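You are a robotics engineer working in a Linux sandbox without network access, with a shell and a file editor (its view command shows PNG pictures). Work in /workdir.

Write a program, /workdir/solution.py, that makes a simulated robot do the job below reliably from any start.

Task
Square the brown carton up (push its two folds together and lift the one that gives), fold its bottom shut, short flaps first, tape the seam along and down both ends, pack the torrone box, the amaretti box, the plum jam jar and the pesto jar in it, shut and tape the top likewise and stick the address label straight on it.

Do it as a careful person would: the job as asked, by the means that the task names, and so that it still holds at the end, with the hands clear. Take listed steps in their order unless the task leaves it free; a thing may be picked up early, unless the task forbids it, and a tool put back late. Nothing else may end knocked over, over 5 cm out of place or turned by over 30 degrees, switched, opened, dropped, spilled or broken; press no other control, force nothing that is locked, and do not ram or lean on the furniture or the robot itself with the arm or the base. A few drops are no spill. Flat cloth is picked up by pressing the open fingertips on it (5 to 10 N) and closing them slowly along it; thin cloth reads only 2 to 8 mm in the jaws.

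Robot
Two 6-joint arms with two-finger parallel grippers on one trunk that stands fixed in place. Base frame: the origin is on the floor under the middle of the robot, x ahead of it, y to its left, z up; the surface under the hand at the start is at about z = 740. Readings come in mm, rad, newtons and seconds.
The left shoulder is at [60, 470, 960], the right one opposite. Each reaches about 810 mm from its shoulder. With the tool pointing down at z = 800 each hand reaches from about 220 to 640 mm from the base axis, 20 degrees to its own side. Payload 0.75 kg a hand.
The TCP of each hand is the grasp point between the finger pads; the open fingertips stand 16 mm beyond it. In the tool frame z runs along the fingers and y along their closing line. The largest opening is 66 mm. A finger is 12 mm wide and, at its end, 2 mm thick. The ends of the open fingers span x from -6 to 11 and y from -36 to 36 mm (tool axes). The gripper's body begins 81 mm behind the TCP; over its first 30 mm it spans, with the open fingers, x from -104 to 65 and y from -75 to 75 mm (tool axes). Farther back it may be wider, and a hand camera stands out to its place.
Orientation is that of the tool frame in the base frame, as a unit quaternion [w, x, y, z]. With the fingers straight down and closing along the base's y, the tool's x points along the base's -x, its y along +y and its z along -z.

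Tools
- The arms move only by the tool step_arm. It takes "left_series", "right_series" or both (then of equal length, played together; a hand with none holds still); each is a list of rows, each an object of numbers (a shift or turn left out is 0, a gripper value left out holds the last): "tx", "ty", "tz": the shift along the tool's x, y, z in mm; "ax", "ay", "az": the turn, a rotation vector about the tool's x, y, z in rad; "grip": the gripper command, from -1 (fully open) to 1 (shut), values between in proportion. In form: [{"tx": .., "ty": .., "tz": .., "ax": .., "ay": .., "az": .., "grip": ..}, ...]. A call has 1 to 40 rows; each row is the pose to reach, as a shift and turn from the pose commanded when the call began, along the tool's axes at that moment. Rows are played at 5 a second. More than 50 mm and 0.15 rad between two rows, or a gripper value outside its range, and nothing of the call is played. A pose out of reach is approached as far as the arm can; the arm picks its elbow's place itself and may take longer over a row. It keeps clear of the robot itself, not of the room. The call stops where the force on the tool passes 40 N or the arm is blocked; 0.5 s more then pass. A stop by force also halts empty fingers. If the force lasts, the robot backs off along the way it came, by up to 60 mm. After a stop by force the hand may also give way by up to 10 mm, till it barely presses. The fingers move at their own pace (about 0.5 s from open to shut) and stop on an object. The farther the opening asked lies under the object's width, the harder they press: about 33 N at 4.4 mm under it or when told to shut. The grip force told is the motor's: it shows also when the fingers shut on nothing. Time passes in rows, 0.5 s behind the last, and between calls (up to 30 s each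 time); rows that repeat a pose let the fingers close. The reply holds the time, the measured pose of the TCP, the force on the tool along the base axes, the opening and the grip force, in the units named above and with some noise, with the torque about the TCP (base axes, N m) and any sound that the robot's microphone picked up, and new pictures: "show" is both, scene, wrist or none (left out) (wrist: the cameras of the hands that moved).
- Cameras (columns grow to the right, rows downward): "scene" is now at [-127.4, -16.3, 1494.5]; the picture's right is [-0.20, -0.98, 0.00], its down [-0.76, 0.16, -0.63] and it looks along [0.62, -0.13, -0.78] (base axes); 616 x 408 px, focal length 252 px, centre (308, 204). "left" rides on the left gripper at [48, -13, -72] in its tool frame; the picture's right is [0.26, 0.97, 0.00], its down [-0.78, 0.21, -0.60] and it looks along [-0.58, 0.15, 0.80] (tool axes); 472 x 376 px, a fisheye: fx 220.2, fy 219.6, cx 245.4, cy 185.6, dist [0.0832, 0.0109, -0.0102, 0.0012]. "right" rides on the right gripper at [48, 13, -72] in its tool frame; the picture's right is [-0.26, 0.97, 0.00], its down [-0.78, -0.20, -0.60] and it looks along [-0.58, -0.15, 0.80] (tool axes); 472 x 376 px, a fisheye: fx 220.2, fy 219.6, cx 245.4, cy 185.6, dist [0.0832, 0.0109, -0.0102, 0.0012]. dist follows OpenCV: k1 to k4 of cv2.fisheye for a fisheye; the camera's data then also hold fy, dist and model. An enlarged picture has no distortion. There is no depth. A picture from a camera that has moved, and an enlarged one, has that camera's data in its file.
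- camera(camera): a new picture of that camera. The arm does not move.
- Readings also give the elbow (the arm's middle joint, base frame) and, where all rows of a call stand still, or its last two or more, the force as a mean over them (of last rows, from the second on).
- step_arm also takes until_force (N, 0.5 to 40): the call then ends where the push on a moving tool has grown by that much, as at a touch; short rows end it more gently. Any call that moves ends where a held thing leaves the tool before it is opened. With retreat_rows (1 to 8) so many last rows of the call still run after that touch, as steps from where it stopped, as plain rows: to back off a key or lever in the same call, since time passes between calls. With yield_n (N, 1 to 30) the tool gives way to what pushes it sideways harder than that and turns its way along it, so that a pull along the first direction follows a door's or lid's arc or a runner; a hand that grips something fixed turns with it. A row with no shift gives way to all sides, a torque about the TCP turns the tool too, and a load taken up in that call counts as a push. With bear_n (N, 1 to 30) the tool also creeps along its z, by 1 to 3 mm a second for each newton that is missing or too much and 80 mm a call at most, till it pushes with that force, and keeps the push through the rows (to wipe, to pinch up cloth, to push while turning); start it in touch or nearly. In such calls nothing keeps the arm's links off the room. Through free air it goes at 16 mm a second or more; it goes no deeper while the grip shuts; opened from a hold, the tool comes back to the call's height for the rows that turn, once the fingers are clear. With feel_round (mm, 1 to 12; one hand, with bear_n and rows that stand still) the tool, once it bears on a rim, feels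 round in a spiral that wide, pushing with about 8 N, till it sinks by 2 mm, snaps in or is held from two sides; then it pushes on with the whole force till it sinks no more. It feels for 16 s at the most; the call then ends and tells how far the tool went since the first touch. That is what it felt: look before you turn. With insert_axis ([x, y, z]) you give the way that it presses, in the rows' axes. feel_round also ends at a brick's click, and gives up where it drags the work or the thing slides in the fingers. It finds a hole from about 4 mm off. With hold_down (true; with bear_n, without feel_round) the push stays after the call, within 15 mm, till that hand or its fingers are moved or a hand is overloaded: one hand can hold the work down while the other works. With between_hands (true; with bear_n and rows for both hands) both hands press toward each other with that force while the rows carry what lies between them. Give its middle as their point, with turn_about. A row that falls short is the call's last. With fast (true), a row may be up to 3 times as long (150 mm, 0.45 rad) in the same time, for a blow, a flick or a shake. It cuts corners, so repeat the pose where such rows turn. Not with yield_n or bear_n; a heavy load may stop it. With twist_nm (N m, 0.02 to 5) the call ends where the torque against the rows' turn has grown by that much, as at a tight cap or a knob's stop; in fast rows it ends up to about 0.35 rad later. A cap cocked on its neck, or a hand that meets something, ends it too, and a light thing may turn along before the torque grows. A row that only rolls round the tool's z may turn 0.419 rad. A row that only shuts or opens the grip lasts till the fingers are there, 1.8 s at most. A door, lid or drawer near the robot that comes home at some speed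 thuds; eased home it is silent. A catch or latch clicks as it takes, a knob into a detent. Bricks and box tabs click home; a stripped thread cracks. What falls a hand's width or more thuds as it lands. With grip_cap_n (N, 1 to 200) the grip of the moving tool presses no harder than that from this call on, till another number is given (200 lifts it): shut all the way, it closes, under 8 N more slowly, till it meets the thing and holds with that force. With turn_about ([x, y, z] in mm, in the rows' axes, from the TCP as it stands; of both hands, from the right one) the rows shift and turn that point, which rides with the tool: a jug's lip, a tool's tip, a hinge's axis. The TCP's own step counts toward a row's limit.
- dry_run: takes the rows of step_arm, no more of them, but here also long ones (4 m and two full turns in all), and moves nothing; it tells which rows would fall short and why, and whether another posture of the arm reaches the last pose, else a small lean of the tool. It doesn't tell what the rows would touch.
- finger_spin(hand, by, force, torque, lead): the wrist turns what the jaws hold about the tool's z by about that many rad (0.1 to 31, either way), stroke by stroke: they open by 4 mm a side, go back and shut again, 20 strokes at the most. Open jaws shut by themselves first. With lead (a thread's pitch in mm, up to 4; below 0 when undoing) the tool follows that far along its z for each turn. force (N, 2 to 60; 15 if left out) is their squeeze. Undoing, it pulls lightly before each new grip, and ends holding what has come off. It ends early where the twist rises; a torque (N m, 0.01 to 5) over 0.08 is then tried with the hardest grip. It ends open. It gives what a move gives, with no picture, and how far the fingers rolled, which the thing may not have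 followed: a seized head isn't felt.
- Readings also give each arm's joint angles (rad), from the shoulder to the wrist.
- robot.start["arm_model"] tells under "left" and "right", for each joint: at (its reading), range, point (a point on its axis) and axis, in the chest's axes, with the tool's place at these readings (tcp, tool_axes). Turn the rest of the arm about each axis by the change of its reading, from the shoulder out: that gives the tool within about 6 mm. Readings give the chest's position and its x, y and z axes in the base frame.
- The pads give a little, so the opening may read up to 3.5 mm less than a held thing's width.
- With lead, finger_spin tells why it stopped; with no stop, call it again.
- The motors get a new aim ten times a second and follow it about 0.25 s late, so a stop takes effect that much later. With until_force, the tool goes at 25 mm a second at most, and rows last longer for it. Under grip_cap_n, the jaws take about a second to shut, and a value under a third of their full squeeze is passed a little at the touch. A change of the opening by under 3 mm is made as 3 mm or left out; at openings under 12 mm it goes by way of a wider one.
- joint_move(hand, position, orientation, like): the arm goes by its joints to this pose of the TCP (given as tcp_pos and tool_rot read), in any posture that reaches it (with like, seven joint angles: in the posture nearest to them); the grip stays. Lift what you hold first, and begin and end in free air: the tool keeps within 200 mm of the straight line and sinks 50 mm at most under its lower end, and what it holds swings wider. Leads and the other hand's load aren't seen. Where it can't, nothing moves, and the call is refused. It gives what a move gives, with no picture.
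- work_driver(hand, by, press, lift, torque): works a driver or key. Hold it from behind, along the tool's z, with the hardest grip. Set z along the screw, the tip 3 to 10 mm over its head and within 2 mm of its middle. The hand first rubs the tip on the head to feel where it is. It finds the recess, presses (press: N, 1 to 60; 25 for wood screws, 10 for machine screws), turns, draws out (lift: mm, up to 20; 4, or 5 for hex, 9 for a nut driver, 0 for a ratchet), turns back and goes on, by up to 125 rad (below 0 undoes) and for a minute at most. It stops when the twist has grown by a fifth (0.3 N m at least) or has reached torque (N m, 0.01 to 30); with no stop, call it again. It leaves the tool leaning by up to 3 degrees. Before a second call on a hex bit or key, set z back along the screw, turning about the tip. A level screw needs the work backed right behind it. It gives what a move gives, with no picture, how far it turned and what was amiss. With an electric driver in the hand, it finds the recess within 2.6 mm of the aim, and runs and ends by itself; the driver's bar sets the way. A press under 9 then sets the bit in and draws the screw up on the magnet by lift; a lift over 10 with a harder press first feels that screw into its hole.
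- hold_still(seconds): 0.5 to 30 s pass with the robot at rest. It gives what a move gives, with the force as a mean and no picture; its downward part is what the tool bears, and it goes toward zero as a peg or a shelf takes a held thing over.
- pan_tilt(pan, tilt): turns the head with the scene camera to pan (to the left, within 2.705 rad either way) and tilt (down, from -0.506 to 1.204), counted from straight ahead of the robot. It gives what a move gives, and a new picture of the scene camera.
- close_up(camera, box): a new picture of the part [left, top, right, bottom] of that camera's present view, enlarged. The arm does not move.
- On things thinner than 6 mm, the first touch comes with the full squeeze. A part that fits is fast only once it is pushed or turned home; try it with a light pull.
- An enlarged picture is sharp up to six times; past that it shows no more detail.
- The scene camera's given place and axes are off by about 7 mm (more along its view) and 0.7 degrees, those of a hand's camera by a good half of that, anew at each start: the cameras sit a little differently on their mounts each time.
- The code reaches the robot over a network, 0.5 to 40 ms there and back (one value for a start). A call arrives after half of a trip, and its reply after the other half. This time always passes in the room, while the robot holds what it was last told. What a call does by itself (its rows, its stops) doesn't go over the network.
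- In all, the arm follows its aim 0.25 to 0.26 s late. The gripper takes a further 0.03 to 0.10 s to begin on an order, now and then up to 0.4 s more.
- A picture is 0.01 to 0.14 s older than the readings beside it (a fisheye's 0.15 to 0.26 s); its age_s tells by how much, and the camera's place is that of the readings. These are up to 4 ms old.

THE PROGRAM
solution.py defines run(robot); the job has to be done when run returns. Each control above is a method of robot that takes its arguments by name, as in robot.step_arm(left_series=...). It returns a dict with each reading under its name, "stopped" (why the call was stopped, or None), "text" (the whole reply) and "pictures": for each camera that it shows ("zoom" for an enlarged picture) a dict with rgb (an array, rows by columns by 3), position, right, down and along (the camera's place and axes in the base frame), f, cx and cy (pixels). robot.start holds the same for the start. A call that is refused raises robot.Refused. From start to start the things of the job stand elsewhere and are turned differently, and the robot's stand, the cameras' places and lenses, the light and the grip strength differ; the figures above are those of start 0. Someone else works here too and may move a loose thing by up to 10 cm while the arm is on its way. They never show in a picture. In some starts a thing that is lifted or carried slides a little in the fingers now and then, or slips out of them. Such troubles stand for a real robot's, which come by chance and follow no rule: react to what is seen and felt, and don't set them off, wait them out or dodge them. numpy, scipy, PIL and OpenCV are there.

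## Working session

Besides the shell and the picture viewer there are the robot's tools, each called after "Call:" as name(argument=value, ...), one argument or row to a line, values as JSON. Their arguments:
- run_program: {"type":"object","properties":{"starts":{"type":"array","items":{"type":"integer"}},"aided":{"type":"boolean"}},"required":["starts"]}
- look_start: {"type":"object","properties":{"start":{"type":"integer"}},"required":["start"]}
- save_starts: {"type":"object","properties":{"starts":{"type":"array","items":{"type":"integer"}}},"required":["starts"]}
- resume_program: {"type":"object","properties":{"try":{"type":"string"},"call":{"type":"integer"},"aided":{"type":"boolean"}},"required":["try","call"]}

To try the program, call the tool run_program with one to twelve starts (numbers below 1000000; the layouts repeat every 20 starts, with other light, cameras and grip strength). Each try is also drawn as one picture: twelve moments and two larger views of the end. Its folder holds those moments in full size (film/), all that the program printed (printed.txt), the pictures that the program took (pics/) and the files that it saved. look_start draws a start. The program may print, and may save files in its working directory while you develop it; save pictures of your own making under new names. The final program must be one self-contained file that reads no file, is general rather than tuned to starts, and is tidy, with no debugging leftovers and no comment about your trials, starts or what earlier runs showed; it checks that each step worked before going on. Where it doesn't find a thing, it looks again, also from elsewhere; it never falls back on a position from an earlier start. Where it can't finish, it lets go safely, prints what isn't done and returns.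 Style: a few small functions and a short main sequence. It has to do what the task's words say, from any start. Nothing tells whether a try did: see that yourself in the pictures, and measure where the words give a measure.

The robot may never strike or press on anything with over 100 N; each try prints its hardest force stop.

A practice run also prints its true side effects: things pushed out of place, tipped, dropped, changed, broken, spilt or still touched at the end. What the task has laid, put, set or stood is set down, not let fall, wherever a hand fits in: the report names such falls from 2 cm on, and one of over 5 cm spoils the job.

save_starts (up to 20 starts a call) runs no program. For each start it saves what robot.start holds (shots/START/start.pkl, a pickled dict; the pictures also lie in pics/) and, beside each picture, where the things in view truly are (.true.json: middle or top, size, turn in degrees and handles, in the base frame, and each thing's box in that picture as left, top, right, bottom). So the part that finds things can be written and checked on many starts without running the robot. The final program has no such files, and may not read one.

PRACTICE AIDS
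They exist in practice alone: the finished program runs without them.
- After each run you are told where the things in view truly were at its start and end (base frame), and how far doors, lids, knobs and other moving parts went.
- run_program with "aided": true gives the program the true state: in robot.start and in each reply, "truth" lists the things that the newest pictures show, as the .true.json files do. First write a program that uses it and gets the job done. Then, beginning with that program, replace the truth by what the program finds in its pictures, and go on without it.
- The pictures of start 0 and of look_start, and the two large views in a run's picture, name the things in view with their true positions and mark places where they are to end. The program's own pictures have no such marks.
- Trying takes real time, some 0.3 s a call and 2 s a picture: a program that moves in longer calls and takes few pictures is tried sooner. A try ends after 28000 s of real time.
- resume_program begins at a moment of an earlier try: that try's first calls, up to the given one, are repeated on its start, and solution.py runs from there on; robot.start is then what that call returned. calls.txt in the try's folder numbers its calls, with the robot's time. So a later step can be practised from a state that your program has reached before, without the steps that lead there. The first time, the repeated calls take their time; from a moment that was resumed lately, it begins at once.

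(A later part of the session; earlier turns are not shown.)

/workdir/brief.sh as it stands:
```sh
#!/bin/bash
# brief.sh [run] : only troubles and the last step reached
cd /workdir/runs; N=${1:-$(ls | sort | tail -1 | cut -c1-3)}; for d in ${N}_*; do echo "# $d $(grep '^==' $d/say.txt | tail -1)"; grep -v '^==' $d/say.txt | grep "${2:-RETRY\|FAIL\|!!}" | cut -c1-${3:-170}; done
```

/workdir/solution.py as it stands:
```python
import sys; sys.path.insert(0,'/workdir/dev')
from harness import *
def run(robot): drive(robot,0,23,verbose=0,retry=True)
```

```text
truly, at the end (base frame, mm): brown carton middle [404.0, -156.0, 797.0], turned -56.0 degrees; address label middle [375.0, -182.0, 855.0], turned -146.0 degrees; brown carton right top flap middle [379.0, -268.0, 848.0], turned to 92.2 degrees (shut 90.0, open 0.0); red tape gun middle [445.0, -546.0, 769.0], turned -3.0 degrees; brown carton right wall middle [403.0, -301.0, 797.0], turned to 87.7 degrees (shut 90.0, open 0.0); brown carton back top flap middle [305.0, -230.0, 853.0], turned to 90.2 degrees (shut 90.0, open 0.0); brown carton front top flap middle [370.0, -178.0, 853.0], turned to 90.3 degrees (shut 90.0, open 0.0); brown carton back wall middle [271.0, -252.0, 797.0], turned to 92.3 degrees (shut 90.0, open 0.0); brown carton left top flap middle [296.0, -140.0, 849.0], turned to 90.0 degrees (shut 90.0, open 0.0)
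truly, parts that move: brown carton left bottom flap turns from 90 (shut) to 0 (open) degrees: 0 at the start, 0 to 161.6 on the way, 89.7 at the end; brown carton front bottom flap turns from 90 (shut) to 0 (open) degrees: 0 at the start, -1.5 to 90.5 on the way, 90 at the end; brown carton left wall turns from 90 (shut) to 0 (open) degrees: 2 at the start, 2 to 135 on the way, 87.7 at the end; brown carton back bottom flap turns from 90 (shut) to 0 (open) degrees: 0 at the start, -1.5 to 90.6 on the way, 90 at the end; brown carton left top flap turns from 90 (shut) to 0 (open) degrees: 0 at the start, -108.8 to 143.5 on the way, 90 at the end; brown carton back wall turns from 90 (shut) to 0 (open) degrees: 178 at the start, 45 to 178 on the way, 92.3 at the end; brown carton front top flap turns from 90 (shut) to 0 (open) degrees: 0 at the start, -106.7 to 90.3 on the way, 90.3 at the end; brown carton back top flap turns from 90 (shut) to 0 (open) degrees: 0 at the start, -103.7 to 90.4 on the way, 90.2 at the end

start 204: the program ran to its end; ended at 985 s after 771 calls; force stops 1, the hardest at 41 N; side effects: none; picture: runs/096_start204/film.png
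truly, at the start (base frame, mm): brown carton middle [345.0, -70.0, 742.0], turned -90.0 degrees; torrone box middle [310.0, 145.0, 755.0], turned -89.0 degrees; brown carton inside top [295.0, -70.0, 823.0], turned -90.0 degrees; amaretti box middle [393.0, 140.0, 758.0], turned -89.0 degrees; plum jam jar middle [227.0, 105.0, 770.0], turned -90.0 degrees; pesto jar middle [364.0, 256.0, 770.0], turned -9.0 degrees; address label middle [505.0, 140.0, 815.0], turned -90.0 degrees; brown carton left bottom flap middle [253.0, -35.0, 748.0], turned to 0.0 degrees (shut 90.0, open 0.0); brown carton front bottom flap middle [249.0, -70.0, 742.0], turned to 0.0 degrees (shut 90.0, open 0.0); brown carton left wall middle [345.0, -35.0, 748.0], turned to 2.0 degrees (shut 90.0, open 0.0); brown carton back bottom flap middle [249.0, -230.0, 751.0], turned to 0.0 degrees (shut 90.0, open 0.0); brown carton back wall middle [345.0, -230.0, 751.0], turned to 178.0 degrees (shut 90.0, open 0.0); brown carton left top flap middle [437.0, -35.0, 748.0], turned to 0.0 degrees (shut 90.0, open 0.0); brown carton front top flap middle [441.0, -70.0, 742.0], turned to 0.0 degrees (shut 90.0, open 0.0); label feeder middle [531.0, 140.0, 777.0], turned -90.0 degrees; brown carton back top flap middle [441.0, -230.0, 751.0], turned to 0.0 degrees (shut 90.0, open 0.0)
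truly, at the end (base frame, mm): brown carton middle [414.0, 14.0, 797.0], turned -87.0 degrees; torrone box middle [335.0, -76.0, 762.0], turned 5.0 degrees; brown carton inside top [333.0, 9.0, 748.0], turned -87.0 degrees; amaretti box middle [328.0, 89.0, 765.0], turned 3.0 degrees; plum jam jar middle [370.0, 4.0, 774.0], turned -88.0 degrees; pesto jar middle [372.0, 530.0, 767.0], turned 11.0 degrees; address label middle [505.0, 140.0, 815.0], turned -90.0 degrees; red tape gun middle [477.0, -551.0, 769.0], turned 17.0 degrees; brown carton left top flap middle [323.0, 159.0, 866.0], turned to -65.2 degrees (shut 90.0, open 0.0); brown carton right top flap middle [343.0, -147.0, 867.0], turned to -64.5 degrees (shut 90.0, open 0.0); brown carton left wall middle [326.0, 123.0, 797.0], turned to 87.6 degrees (shut 90.0, open 0.0); brown carton right wall middle [339.0, -111.0, 797.0], turned to 87.6 degrees (shut 90.0, open 0.0); label feeder middle [531.0, 140.0, 777.0], turned -90.0 degrees
truly, parts that move: brown carton left bottom flap turns from 90 (shut) to 0 (open) degrees: 0 at the start, 0 to 164.8 on the way, 90 at the end; brown carton front bottom flap turns from 90 (shut) to 0 (open) degrees: 0 at the start, 0 to 90.5 on the way, 90.3 at the end; brown carton left wall turns from 90 (shut) to 0 (open) degrees: 2 at the start, 2 to 135 on the way, 87.6 at the end; brown carton back bottom flap turns from 90 (shut) to 0 (open) degrees: 0 at the start, 0 to 90.6 on the way, 90.3 at the end; brown carton back wall turns from 90 (shut) to 0 (open) degrees: 178 at the start, 45 to 178 on the way, 92.4 at the end; brown carton left top flap turns from 90 (shut) to 0 (open) degrees: 0 at the start, -109.2 to 0 on the way, -65.2 at the end; brown carton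 front top flap turns from 90 (shut) to 0 (open) degrees: 0 at the start, -106.1 to 1.2 on the way, -63 at the end; brown carton back top flap turns from 90 (shut) to 0 (open) degrees: 0 at the start, -103.7 to 2.4 on the way, -61.6 at the end

start 205: the program ran to its end; ended at 1278 s after 942 calls; force stops 0; side effects: none; picture: runs/096_start205/film.png
truly, at the start (base frame, mm): brown carton middle [360.0, -98.0, 742.0], turned -73.0 degrees; torrone box middle [411.0, 310.0, 755.0], turned -157.0 degrees; brown carton inside top [312.0, -112.0, 823.0], turned -73.0 degrees; amaretti box middle [520.0, 127.0, 758.0], turned -88.0 degrees; plum jam jar middle [419.0, 104.0, 770.0], turned 80.0 degrees; pesto jar middle [322.0, 118.0, 770.0], turned 150.0 degrees; address label middle [607.0, 115.0, 815.0], turned -98.0 degrees; brown carton back wall middle [405.0, -251.0, 751.0], turned to 178.0 degrees (shut 90.0, open 0.0); brown carton left wall middle [350.0, -64.0, 748.0], turned to 2.0 degrees (shut 90.0, open 0.0); brown carton back bottom flap middle [313.0, -279.0, 751.0], turned to 0.0 degrees (shut 90.0, open 0.0); brown carton back top flap middle [498.0, -224.0, 751.0], turned to 0.0 degrees (shut 90.0, open 0.0); brown carton front bottom flap middle [267.0, -126.0, 742.0], turned to 0.0 degrees (shut 90.0, open 0.0); brown carton front top flap middle [452.0, -71.0, 742.0], turned to 0.0 degrees (shut 90.0, open 0.0); brown carton left bottom flap middle [261.0, -91.0, 748.0], turned to 0.0 degrees (shut 90.0, open 0.0); brown carton left top flap middle [438.0, -38.0, 748.0], turned to 0.0 degrees (shut 90.0, open 0.0); red tape gun middle [524.0, -436.0, 769.0], turned 13.0 degrees
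truly, at the end (base frame, mm): brown carton middle [431.0, -156.0, 797.0], turned -58.0 degrees; address label middle [398.0, -182.0, 855.0], turned -149.0 degrees; brown carton right top flap middle [402.0, -268.0, 848.0], turned to 92.2 degrees (shut 90.0, open 0.0); brown carton right wall middle [425.0, -301.0, 797.0], turned to 87.7 degrees (shut 90.0, open 0.0); brown carton back top flap middle [330.0, -227.0, 853.0], turned to 90.2 degrees (shut 90.0, open 0.0); red tape gun middle [524.0, -437.0, 769.0], turned 11.0 degrees; brown carton back wall middle [295.0, -248.0, 797.0], turned to 92.3 degrees (shut 90.0, open 0.0); brown carton front top flap middle [396.0, -178.0, 853.0], turned to 90.3 degrees (shut 90.0, open 0.0); brown carton left top flap middle [324.0, -137.0, 849.0], turned to 90.0 degrees (shut 90.0, open 0.0)
truly, parts that move: brown carton back wall turns from 90 (shut) to 0 (open) degrees: 178 at the start, 45 to 178 on the way, 92.3 at the end; brown carton left wall turns from 90 (shut) to 0 (open) degrees: 2 at the start, 2 to 135 on the way, 87.7 at the end; brown carton back bottom flap turns from 90 (shut) to 0 (open) degrees: 0 at the start, 0 to 90.6 on the way, 90 at the end; brown carton back top flap turns from 90 (shut) to 0 (open) degrees: 0 at the start, -107.9 to 90.4 on the way, 90.2 at the end; brown carton front bottom flap turns from 90 (shut) to 0 (open) degrees: 0 at the start, 0 to 90.5 on the way, 90 at the end; brown carton front top flap turns from 90 (shut) to 0 (open) degrees: 0 at the start, -104.7 to 90.3 on the way, 90.3 at the end; brown carton left bottom flap turns from 90 (shut) to 0 (open) degrees: 0 at the start, 0 to 164.5 on the way, 89.7 at the end; brown carton left top flap turns from 90 (shut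) to 0 (open) degrees: 0 at the start, -108.3 to 143.6 on the way, 90 at the end

start 206: the program ran to its end; ended at 1250 s after 908 calls; force stops 0; side effects: none; picture: runs/096_start206/film.png
truly, at the start (base frame, mm): brown carton middle [372.0, -134.0, 742.0], turned -99.0 degrees; torrone box middle [317.0, 86.0, 755.0], turned -98.0 degrees; brown carton inside top [323.0, -126.0, 823.0], turned -99.0 degrees; amaretti box middle [368.0, 255.0, 758.0], turned 61.0 degrees; plum jam jar middle [399.0, 83.0, 770.0], turned -1.0 degrees; pesto jar middle [232.0, 165.0, 770.0], turned -177.0 degrees; address label middle [506.0, 173.0, 815.0], turned -90.0 degrees; brown carton left bottom flap middle [286.0, -85.0, 748.0], turned to 0.0 degrees (shut 90.0, open 0.0); brown carton front bottom flap middle [277.0, -119.0, 742.0], turned to 0.0 degrees (shut 90.0, open 0.0); label feeder middle [532.0, 173.0, 777.0], turned -90.0 degrees; brown carton left wall middle [377.0, -99.0, 748.0], turned to 2.0 degrees (shut 90.0, open 0.0); brown carton back bottom flap middle [253.0, -277.0, 751.0], turned to 0.0 degrees (shut 90.0, open 0.0); brown carton left top flap middle [469.0, -113.0, 748.0], turned to 0.0 degrees (shut 90.0, open 0.0); brown carton front top flap middle [467.0, -148.0, 742.0], turned to 0.0 degrees (shut 90.0, open 0.0); brown carton back wall middle [348.0, -292.0, 751.0], turned to 178.0 degrees (shut 90.0, open 0.0); brown carton back top flap middle [443.0, -306.0, 751.0], turned to 0.0 degrees (shut 90.0, open 0.0)
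truly, at the end (base frame, mm): brown carton middle [411.0, -153.0, 797.0], turned -57.0 degrees; address label middle [381.0, -181.0, 855.0], turned -147.0 degrees; brown carton right top flap middle [384.0, -265.0, 848.0], turned to 92.3 degrees (shut 90.0, open 0.0); red tape gun middle [441.0, -498.0, 769.0], turned 6.0 degrees; brown carton right wall middle [408.0, -298.0, 797.0], turned to 87.6 degrees (shut 90.0, open 0.0); brown carton back top flap middle [312.0, -225.0, 853.0], turned to 90.1 degrees (shut 90.0, open 0.0); brown carton front top flap middle [377.0, -175.0, 853.0], turned to 90.3 degrees (shut 90.0, open 0.0); brown carton back wall middle [277.0, -247.0, 797.0], turned to 92.4 degrees (shut 90.0, open 0.0); brown carton left top flap middle [304.0, -135.0, 849.0], turned to 90.0 degrees (shut 90.0, open 0.0); label feeder middle [532.0, 173.0, 777.0], turned -90.0 degrees; leaflet middle [625.0, -162.0, 873.0], turned -95.0 degrees
truly, parts that move: brown carton left bottom flap turns from 90 (shut) to 0 (open) degrees: 0 at the start, 0 to 162.2 on the way, 89.7 at the end; brown carton front bottom flap turns from 90 (shut) to 0 (open) degrees: 0 at the start, 0 to 90.5 on the way, 90 at the end; brown carton left wall turns from 90 (shut) to 0 (open) degrees: 2 at the start, 2 to 135 on the way, 87.6 at the end; brown carton back bottom flap turns from 90 (shut) to 0 (open) degrees: 0 at the start, 0 to 90.6 on the way, 90 at the end; brown carton left top flap turns from 90 (shut) to 0 (open) degrees: 0 at the start, -110.2 to 143.8 on the way, 90 at the end; brown carton front top flap turns from 90 (shut) to 0 (open) degrees: 0 at the start, -104.1 to 90.3 on the way, 90.3 at the end; brown carton back wall turns from 90 (shut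) to 0 (open) degrees: 178 at the start, 45 to 178 on the way, 92.4 at the end; brown carton back top flap turns from 90 (shut) to 0 (open) degrees: 0 at the start, -103.8 to 90.3 on the way, 90.1 at the end

start 207: the program ran to its end; ended at 1212 s after 914 calls; force stops 0; side effects: none; picture: runs/096_start207/film.png
truly, at the start (base frame, mm): brown carton middle [445.0, -120.0, 742.0], turned -90.0 degrees; torrone box middle [485.0, 195.0, 755.0], turned 174.0 degrees; brown carton inside top [395.0, -120.0, 823.0], turned -90.0 degrees; amaretti box middle [493.0, 90.0, 758.0], turned -89.0 degrees; plum jam jar middle [405.0, 52.0, 770.0], turned 144.0 degrees; pesto jar middle [337.0, 182.0, 770.0], turned -23.0 degrees; address label middle [605.0, 90.0, 815.0], turned -90.0 degrees; brown carton left bottom flap middle [353.0, -85.0, 748.0], turned to 0.0 degrees (shut 90.0, open 0.0); brown carton front bottom flap middle [349.0, -120.0, 742.0], turned to 0.0 degrees (shut 90.0, open 0.0); brown carton back bottom flap middle [349.0, -280.0, 751.0], turned to 0.0 degrees (shut 90.0, open 0.0); brown carton left wall middle [445.0, -85.0, 748.0], turned to 2.0 degrees (shut 90.0, open 0.0); brown carton back wall middle [445.0, -280.0, 751.0], turned to 178.0 degrees (shut 90.0, open 0.0); brown carton left top flap middle [537.0, -85.0, 748.0], turned to 0.0 degrees (shut 90.0, open 0.0); label feeder middle [631.0, 90.0, 777.0], turned -90.0 degrees; brown carton front top flap middle [541.0, -120.0, 742.0], turned to 0.0 degrees (shut 90.0, open 0.0); brown carton back top flap middle [541.0, -280.0, 751.0], turned to 0.0 degrees (shut 90.0, open 0.0)
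truly, at the end (base frame, mm): brown carton middle [432.0, -153.0, 797.0], turned -58.0 degrees; address label middle [402.0, -184.0, 855.0], turned -148.0 degrees; brown carton right top flap middle [402.0, -265.0, 848.0], turned to 92.2 degrees (shut 90.0, open 0.0); red tape gun middle [472.0, -496.0, 769.0], turned 9.0 degrees; brown carton right wall middle [425.0, -298.0, 797.0], turned to 87.6 degrees (shut 90.0, open 0.0); brown carton back top flap middle [330.0, -223.0, 853.0], turned to 90.2 degrees (shut 90.0, open 0.0); brown carton back wall middle [296.0, -245.0, 797.0], turned to 92.4 degrees (shut 90.0, open 0.0); brown carton front top flap middle [397.0, -174.0, 853.0], turned to 90.3 degrees (shut 90.0, open 0.0); brown carton left top flap middle [325.0, -133.0, 849.0], turned to 90.0 degrees (shut 90.0, open 0.0)
truly, parts that move: brown carton left bottom flap turns from 90 (shut) to 0 (open) degrees: 0 at the start, 0 to 159.1 on the way, 89.7 at the end; brown carton front bottom flap turns from 90 (shut) to 0 (open) degrees: 0 at the start, 0 to 90.5 on the way, 90 at the end; brown carton back bottom flap turns from 90 (shut) to 0 (open) degrees: 0 at the start, 0 to 90.6 on the way, 90 at the end; brown carton left wall turns from 90 (shut) to 0 (open) degrees: 2 at the start, 2 to 135 on the way, 87.6 at the end; brown carton back wall turns from 90 (shut) to 0 (open) degrees: 178 at the start, 45 to 178 on the way, 92.4 at the end; brown carton left top flap turns from 90 (shut) to 0 (open) degrees: 0 at the start, -107 to 143.9 on the way, 90 at the end; brown carton front top flap turns from 90 (shut) to 0 (open) degrees: 0 at the start, -106.6 to 90.3 on the way, 90.3 at the end; brown carton back top flap turns from 90 (shut) to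 0 (open) degrees: 0 at the start, -108.4 to 90.3 on the way, 90.2 at the end

start 208: the program ran to its end; ended at 1260 s after 928 calls; force stops 0; side effects: none; picture: runs/096_start208/film.png
truly, at the start (base frame, mm): brown carton middle [345.0, -170.0, 742.0], turned -90.0 degrees; torrone box middle [272.0, 0.0, 755.0], turned -12.0 degrees; brown carton inside top [295.0, -170.0, 823.0], turned -90.0 degrees; amaretti box middle [393.0, 40.0, 758.0], turned -89.0 degrees; plum jam jar middle [376.0, 163.0, 770.0], turned -15.0 degrees; pesto jar middle [238.0, 108.0, 770.0], turned -164.0 degrees; address label middle [505.0, 40.0, 815.0], turned -90.0 degrees; brown carton left wall middle [345.0, -135.0, 748.0], turned to 2.0 degrees (shut 90.0, open 0.0); brown carton left top flap middle [437.0, -135.0, 748.0], turned to 0.0 degrees (shut 90.0, open 0.0); brown carton front top flap middle [441.0, -170.0, 742.0], turned to 0.0 degrees (shut 90.0, open 0.0); brown carton back wall middle [345.0, -330.0, 751.0], turned to 178.0 degrees (shut 90.0, open 0.0); brown carton left bottom flap middle [253.0, -135.0, 748.0], turned to 0.0 degrees (shut 90.0, open 0.0); brown carton front bottom flap middle [249.0, -170.0, 742.0], turned to 0.0 degrees (shut 90.0, open 0.0); brown carton back top flap middle [441.0, -330.0, 751.0], turned to 0.0 degrees (shut 90.0, open 0.0); label feeder middle [531.0, 40.0, 777.0], turned -90.0 degrees; brown carton back bottom flap middle [249.0, -330.0, 751.0], turned to 0.0 degrees (shut 90.0, open 0.0)
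truly, at the end (base frame, mm): brown carton middle [405.0, -145.0, 797.0], turned -56.0 degrees; address label middle [378.0, -171.0, 855.0], turned -146.0 degrees; red tape gun middle [367.0, -546.0, 769.0], turned 9.0 degrees; brown carton right top flap middle [380.0, -257.0, 848.0], turned to 92.1 degrees (shut 90.0, open 0.0); brown carton right wall middle [404.0, -290.0, 797.0], turned to 87.8 degrees (shut 90.0, open 0.0); brown carton back top flap middle [307.0, -218.0, 853.0], turned to 90.2 degrees (shut 90.0, open 0.0); brown carton back wall middle [273.0, -241.0, 797.0], turned to 92.2 degrees (shut 90.0, open 0.0); brown carton front top flap middle [372.0, -168.0, 853.0], turned to 90.3 degrees (shut 90.0, open 0.0); brown carton left top flap middle [298.0, -129.0, 849.0], turned to 90.0 degrees (shut 90.0, open 0.0)
truly, parts that move: brown carton left wall turns from 90 (shut) to 0 (open) degrees: 2 at the start, 2 to 135 on the way, 87.8 at the end; brown carton left top flap turns from 90 (shut) to 0 (open) degrees: 0 at the start, -109 to 143.4 on the way, 90 at the end; brown carton front top flap turns from 90 (shut) to 0 (open) degrees: 0 at the start, -104.4 to 90.3 on the way, 90.3 at the end; brown carton back wall turns from 90 (shut) to 0 (open) degrees: 178 at the start, 45 to 178 on the way, 92.2 at the end; brown carton left bottom flap turns from 90 (shut) to 0 (open) degrees: 0 at the start, 0 to 166.2 on the way, 89.7 at the end; brown carton front bottom flap turns from 90 (shut) to 0 (open) degrees: 0 at the start, 0 to 90.6 on the way, 90 at the end; brown carton back top flap turns from 90 (shut) to 0 (open) degrees: 0 at the start, -103.9 to 90.4 on the way, 90.2 at the end; brown carton back bottom flap turns from 90 (shut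) to 0 (open) degrees: 0 at the start, 0 to 90.6 on the way, 90 at the end

start 209: the program ran to its end; ended at 1381 s after 1001 calls; force stops 0; side effects: none; picture: runs/096_start209/film.png
truly, at the start (base frame, mm): brown carton middle [459.0, -55.0, 742.0], turned -91.0 degrees; torrone box middle [362.0, 163.0, 755.0], turned -100.0 degrees; brown carton inside top [409.0, -54.0, 823.0], turned -91.0 degrees; amaretti box middle [469.0, 149.0, 758.0], turned -90.0 degrees; plum jam jar middle [280.0, 98.0, 770.0], turned 72.0 degrees; pesto jar middle [276.0, 253.0, 770.0], turned -102.0 degrees; address label middle [601.0, 145.0, 815.0], turned -63.0 degrees; brown carton left bottom flap middle [367.0, -18.0, 748.0], turned to 0.0 degrees (shut 90.0, open 0.0); brown carton front bottom flap middle [362.0, -53.0, 742.0], turned to 0.0 degrees (shut 90.0, open 0.0); brown carton back bottom flap middle [360.0, -213.0, 751.0], turned to 0.0 degrees (shut 90.0, open 0.0); brown carton left wall middle [459.0, -20.0, 748.0], turned to 2.0 degrees (shut 90.0, open 0.0); label feeder middle [624.0, 157.0, 777.0], turned -63.0 degrees; brown carton back wall middle [456.0, -215.0, 751.0], turned to 178.0 degrees (shut 90.0, open 0.0); brown carton left top flap middle [552.0, -21.0, 748.0], turned to 0.0 degrees (shut 90.0, open 0.0); brown carton front top flap middle [555.0, -57.0, 742.0], turned to 0.0 degrees (shut 90.0, open 0.0); brown carton back top flap middle [552.0, -217.0, 751.0], turned to 0.0 degrees (shut 90.0, open 0.0)
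truly, at the end (base frame, mm): brown carton middle [409.0, -152.0, 797.0], turned -57.0 degrees; address label middle [381.0, -181.0, 855.0], turned -148.0 degrees; red tape gun middle [444.0, -487.0, 769.0], turned 32.0 degrees; brown carton right top flap middle [382.0, -263.0, 848.0], turned to 92.2 degrees (shut 90.0, open 0.0); brown carton right wall middle [405.0, -297.0, 797.0], turned to 87.6 degrees (shut 90.0, open 0.0); brown carton back top flap middle [309.0, -223.0, 853.0], turned to 90.2 degrees (shut 90.0, open 0.0); brown carton front top flap middle [375.0, -174.0, 853.0], turned to 90.3 degrees (shut 90.0, open 0.0); brown carton back wall middle [275.0, -245.0, 797.0], turned to 92.4 degrees (shut 90.0, open 0.0); brown carton left top flap middle [302.0, -133.0, 849.0], turned to 90.0 degrees (shut 90.0, open 0.0)
truly, parts that move: brown carton left bottom flap turns from 90 (shut) to 0 (open) degrees: 0 at the start, 0 to 160.2 on the way, 89.7 at the end; brown carton front bottom flap turns from 90 (shut) to 0 (open) degrees: 0 at the start, -0.7 to 90.5 on the way, 90 at the end; brown carton back bottom flap turns from 90 (shut) to 0 (open) degrees: 0 at the start, -1 to 90.6 on the way, 90 at the end; brown carton left wall turns from 90 (shut) to 0 (open) degrees: 2 at the start, 2 to 135 on the way, 87.6 at the end; brown carton back wall turns from 90 (shut) to 0 (open) degrees: 178 at the start, 45 to 178 on the way, 92.4 at the end; brown carton left top flap turns from 90 (shut) to 0 (open) degrees: 0 at the start, -109.1 to 143.7 on the way, 90 at the end; brown carton front top flap turns from 90 (shut) to 0 (open) degrees: 0 at the start, -105.2 to 90.3 on the way, 90.3 at the end; brown carton back top flap turns from 90 (shut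) to 0 (open) degrees: 0 at the start, -103.6 to 90.3 on the way, 90.2 at the end

start 210: the program ran to its end; ended at 1294 s after 978 calls; force stops 0; side effects: none; picture: runs/096_start210/film.png
truly, at the start (base frame, mm): brown carton middle [345.0, -155.0, 742.0], turned -71.0 degrees; torrone box middle [410.0, 77.0, 755.0], turned -87.0 degrees; brown carton inside top [298.0, -171.0, 823.0], turned -71.0 degrees; amaretti box middle [430.0, 256.0, 758.0], turned 142.0 degrees; plum jam jar middle [287.0, 43.0, 770.0], turned -85.0 degrees; pesto jar middle [267.0, 129.0, 770.0], turned -108.0 degrees; address label middle [580.0, 117.0, 815.0], turned -76.0 degrees; brown carton left wall middle [334.0, -122.0, 748.0], turned to 2.0 degrees (shut 90.0, open 0.0); brown carton front top flap middle [436.0, -124.0, 742.0], turned to 0.0 degrees (shut 90.0, open 0.0); brown carton left top flap middle [421.0, -92.0, 748.0], turned to 0.0 degrees (shut 90.0, open 0.0); brown carton back wall middle [396.0, -306.0, 751.0], turned to 178.0 degrees (shut 90.0, open 0.0); brown carton left bottom flap middle [246.0, -151.0, 748.0], turned to 0.0 degrees (shut 90.0, open 0.0); brown carton front bottom flap middle [253.0, -185.0, 742.0], turned to 0.0 degrees (shut 90.0, open 0.0); brown carton back top flap middle [487.0, -276.0, 751.0], turned to 0.0 degrees (shut 90.0, open 0.0); brown carton back bottom flap middle [304.0, -337.0, 751.0], turned to 0.0 degrees (shut 90.0, open 0.0); label feeder middle [606.0, 123.0, 777.0], turned -76.0 degrees
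truly, at the end (base frame, mm): brown carton middle [408.0, -155.0, 797.0], turned -58.0 degrees; address label middle [377.0, -183.0, 855.0], turned -149.0 degrees; brown carton right top flap middle [379.0, -267.0, 848.0], turned to 92.2 degrees (shut 90.0, open 0.0); red tape gun middle [460.0, -511.0, 769.0], turned 15.0 degrees; brown carton right wall middle [402.0, -301.0, 797.0], turned to 87.7 degrees (shut 90.0, open 0.0); brown carton back top flap middle [307.0, -226.0, 853.0], turned to 90.2 degrees (shut 90.0, open 0.0); brown carton front top flap middle [373.0, -177.0, 853.0], turned to 90.3 degrees (shut 90.0, open 0.0); brown carton back wall middle [273.0, -247.0, 797.0], turned to 92.3 degrees (shut 90.0, open 0.0); brown carton left top flap middle [301.0, -136.0, 849.0], turned to 90.0 degrees (shut 90.0, open 0.0)
truly, parts that move: brown carton left wall turns from 90 (shut) to 0 (open) degrees: 2 at the start, 2 to 135 on the way, 87.7 at the end; brown carton front top flap turns from 90 (shut) to 0 (open) degrees: 0 at the start, -104 to 90.3 on the way, 90.3 at the end; brown carton left top flap turns from 90 (shut) to 0 (open) degrees: 0 at the start, -107.2 to 143.5 on the way, 90 at the end; brown carton back wall turns from 90 (shut) to 0 (open) degrees: 178 at the start, 45 to 178 on the way, 92.3 at the end; brown carton left bottom flap turns from 90 (shut) to 0 (open) degrees: 0 at the start, 0 to 161.5 on the way, 89.7 at the end; brown carton front bottom flap turns from 90 (shut) to 0 (open) degrees: 0 at the start, 0 to 90.5 on the way, 90 at the end; brown carton back top flap turns from 90 (shut) to 0 (open) degrees: 0 at the start, -103.6 to 90.3 on the way, 90.2 at the end; brown carton back bottom flap turns from 90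 (shut) to 0 (open) degrees: 0 at the start, 0 to 90.6 on the way, 90 at the end

start 211: the program ran to its end; ended at 1209 s after 883 calls; force stops 0; side effects: none; picture: runs/096_start211/film.png
truly, at the start (base frame, mm): brown carton middle [328.0, -267.0, 742.0], turned -74.0 degrees; torrone box middle [367.0, -11.0, 755.0], turned -99.0 degrees; brown carton inside top [280.0, -280.0, 823.0], turned -74.0 degrees; amaretti box middle [261.0, 157.0, 758.0], turned 171.0 degrees; plum jam jar middle [226.0, -59.0, 770.0], turned -86.0 degrees; pesto jar middle [222.0, 56.0, 770.0], turned -177.0 degrees; address label middle [500.0, 86.0, 815.0], turned -103.0 degrees; label feeder middle [526.0, 80.0, 777.0], turned -103.0 degrees; brown carton front top flap middle [421.0, -240.0, 742.0], turned to 0.0 degrees (shut 90.0, open 0.0); brown carton left top flap middle [407.0, -208.0, 748.0], turned to 0.0 degrees (shut 90.0, open 0.0); brown carton left wall middle [318.0, -233.0, 748.0], turned to 2.0 degrees (shut 90.0, open 0.0); brown carton back top flap middle [464.0, -394.0, 751.0], turned to 0.0 degrees (shut 90.0, open 0.0); brown carton back wall middle [372.0, -420.0, 751.0], turned to 178.0 degrees (shut 90.0, open 0.0); brown carton front bottom flap middle [235.0, -293.0, 742.0], turned to 0.0 degrees (shut 90.0, open 0.0); brown carton left bottom flap middle [229.0, -258.0, 748.0], turned to 0.0 degrees (shut 90.0, open 0.0); brown carton back bottom flap middle [279.0, -447.0, 751.0], turned to 0.0 degrees (shut 90.0, open 0.0)
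truly, at the end (base frame, mm): brown carton middle [407.0, -148.0, 797.0], turned -56.0 degrees; address label middle [374.0, -173.0, 855.0], turned -147.0 degrees; brown carton right top flap middle [382.0, -260.0, 848.0], turned to 92.2 degrees (shut 90.0, open 0.0); brown carton right wall middle [405.0, -293.0, 797.0], turned to 87.7 degrees (shut 90.0, open 0.0); red tape gun middle [410.0, -613.0, 769.0], turned 7.0 degrees; brown carton back top flap middle [308.0, -221.0, 853.0], turned to 90.3 degrees (shut 90.0, open 0.0); brown carton front top flap middle [373.0, -171.0, 853.0], turned to 90.3 degrees (shut 90.0, open 0.0); brown carton back wall middle [274.0, -244.0, 797.0], turned to 92.3 degrees (shut 90.0, open 0.0); leaflet middle [711.0, -356.0, 873.0], turned -92.0 degrees; brown carton left top flap middle [300.0, -132.0, 849.0], turned to 90.0 degrees (shut 90.0, open 0.0)
truly, parts that move: brown carton front top flap turns from 90 (shut) to 0 (open) degrees: 0 at the start, -106 to 90.3 on the way, 90.3 at the end; brown carton left top flap turns from 90 (shut) to 0 (open) degrees: 0 at the start, -109.9 to 143.6 on the way, 90 at the end; brown carton left wall turns from 90 (shut) to 0 (open) degrees: 2 at the start, 2 to 135 on the way, 87.7 at the end; brown carton back top flap turns from 90 (shut) to 0 (open) degrees: 0 at the start, -103.4 to 90.4 on the way, 90.3 at the end; brown carton back wall turns from 90 (shut) to 0 (open) degrees: 178 at the start, 45 to 178 on the way, 92.3 at the end; brown carton front bottom flap turns from 90 (shut) to 0 (open) degrees: 0 at the start, 0 to 90.5 on the way, 90 at the end; brown carton left bottom flap turns from 90 (shut) to 0 (open) degrees: 0 at the start, 0 to 161.3 on the way, 89.7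 at the end; brown carton back bottom flap turns from 90 (shut) to 0 (open) degrees: 0 at the start, 0 to 90.6 on the way, 90 at the end
```

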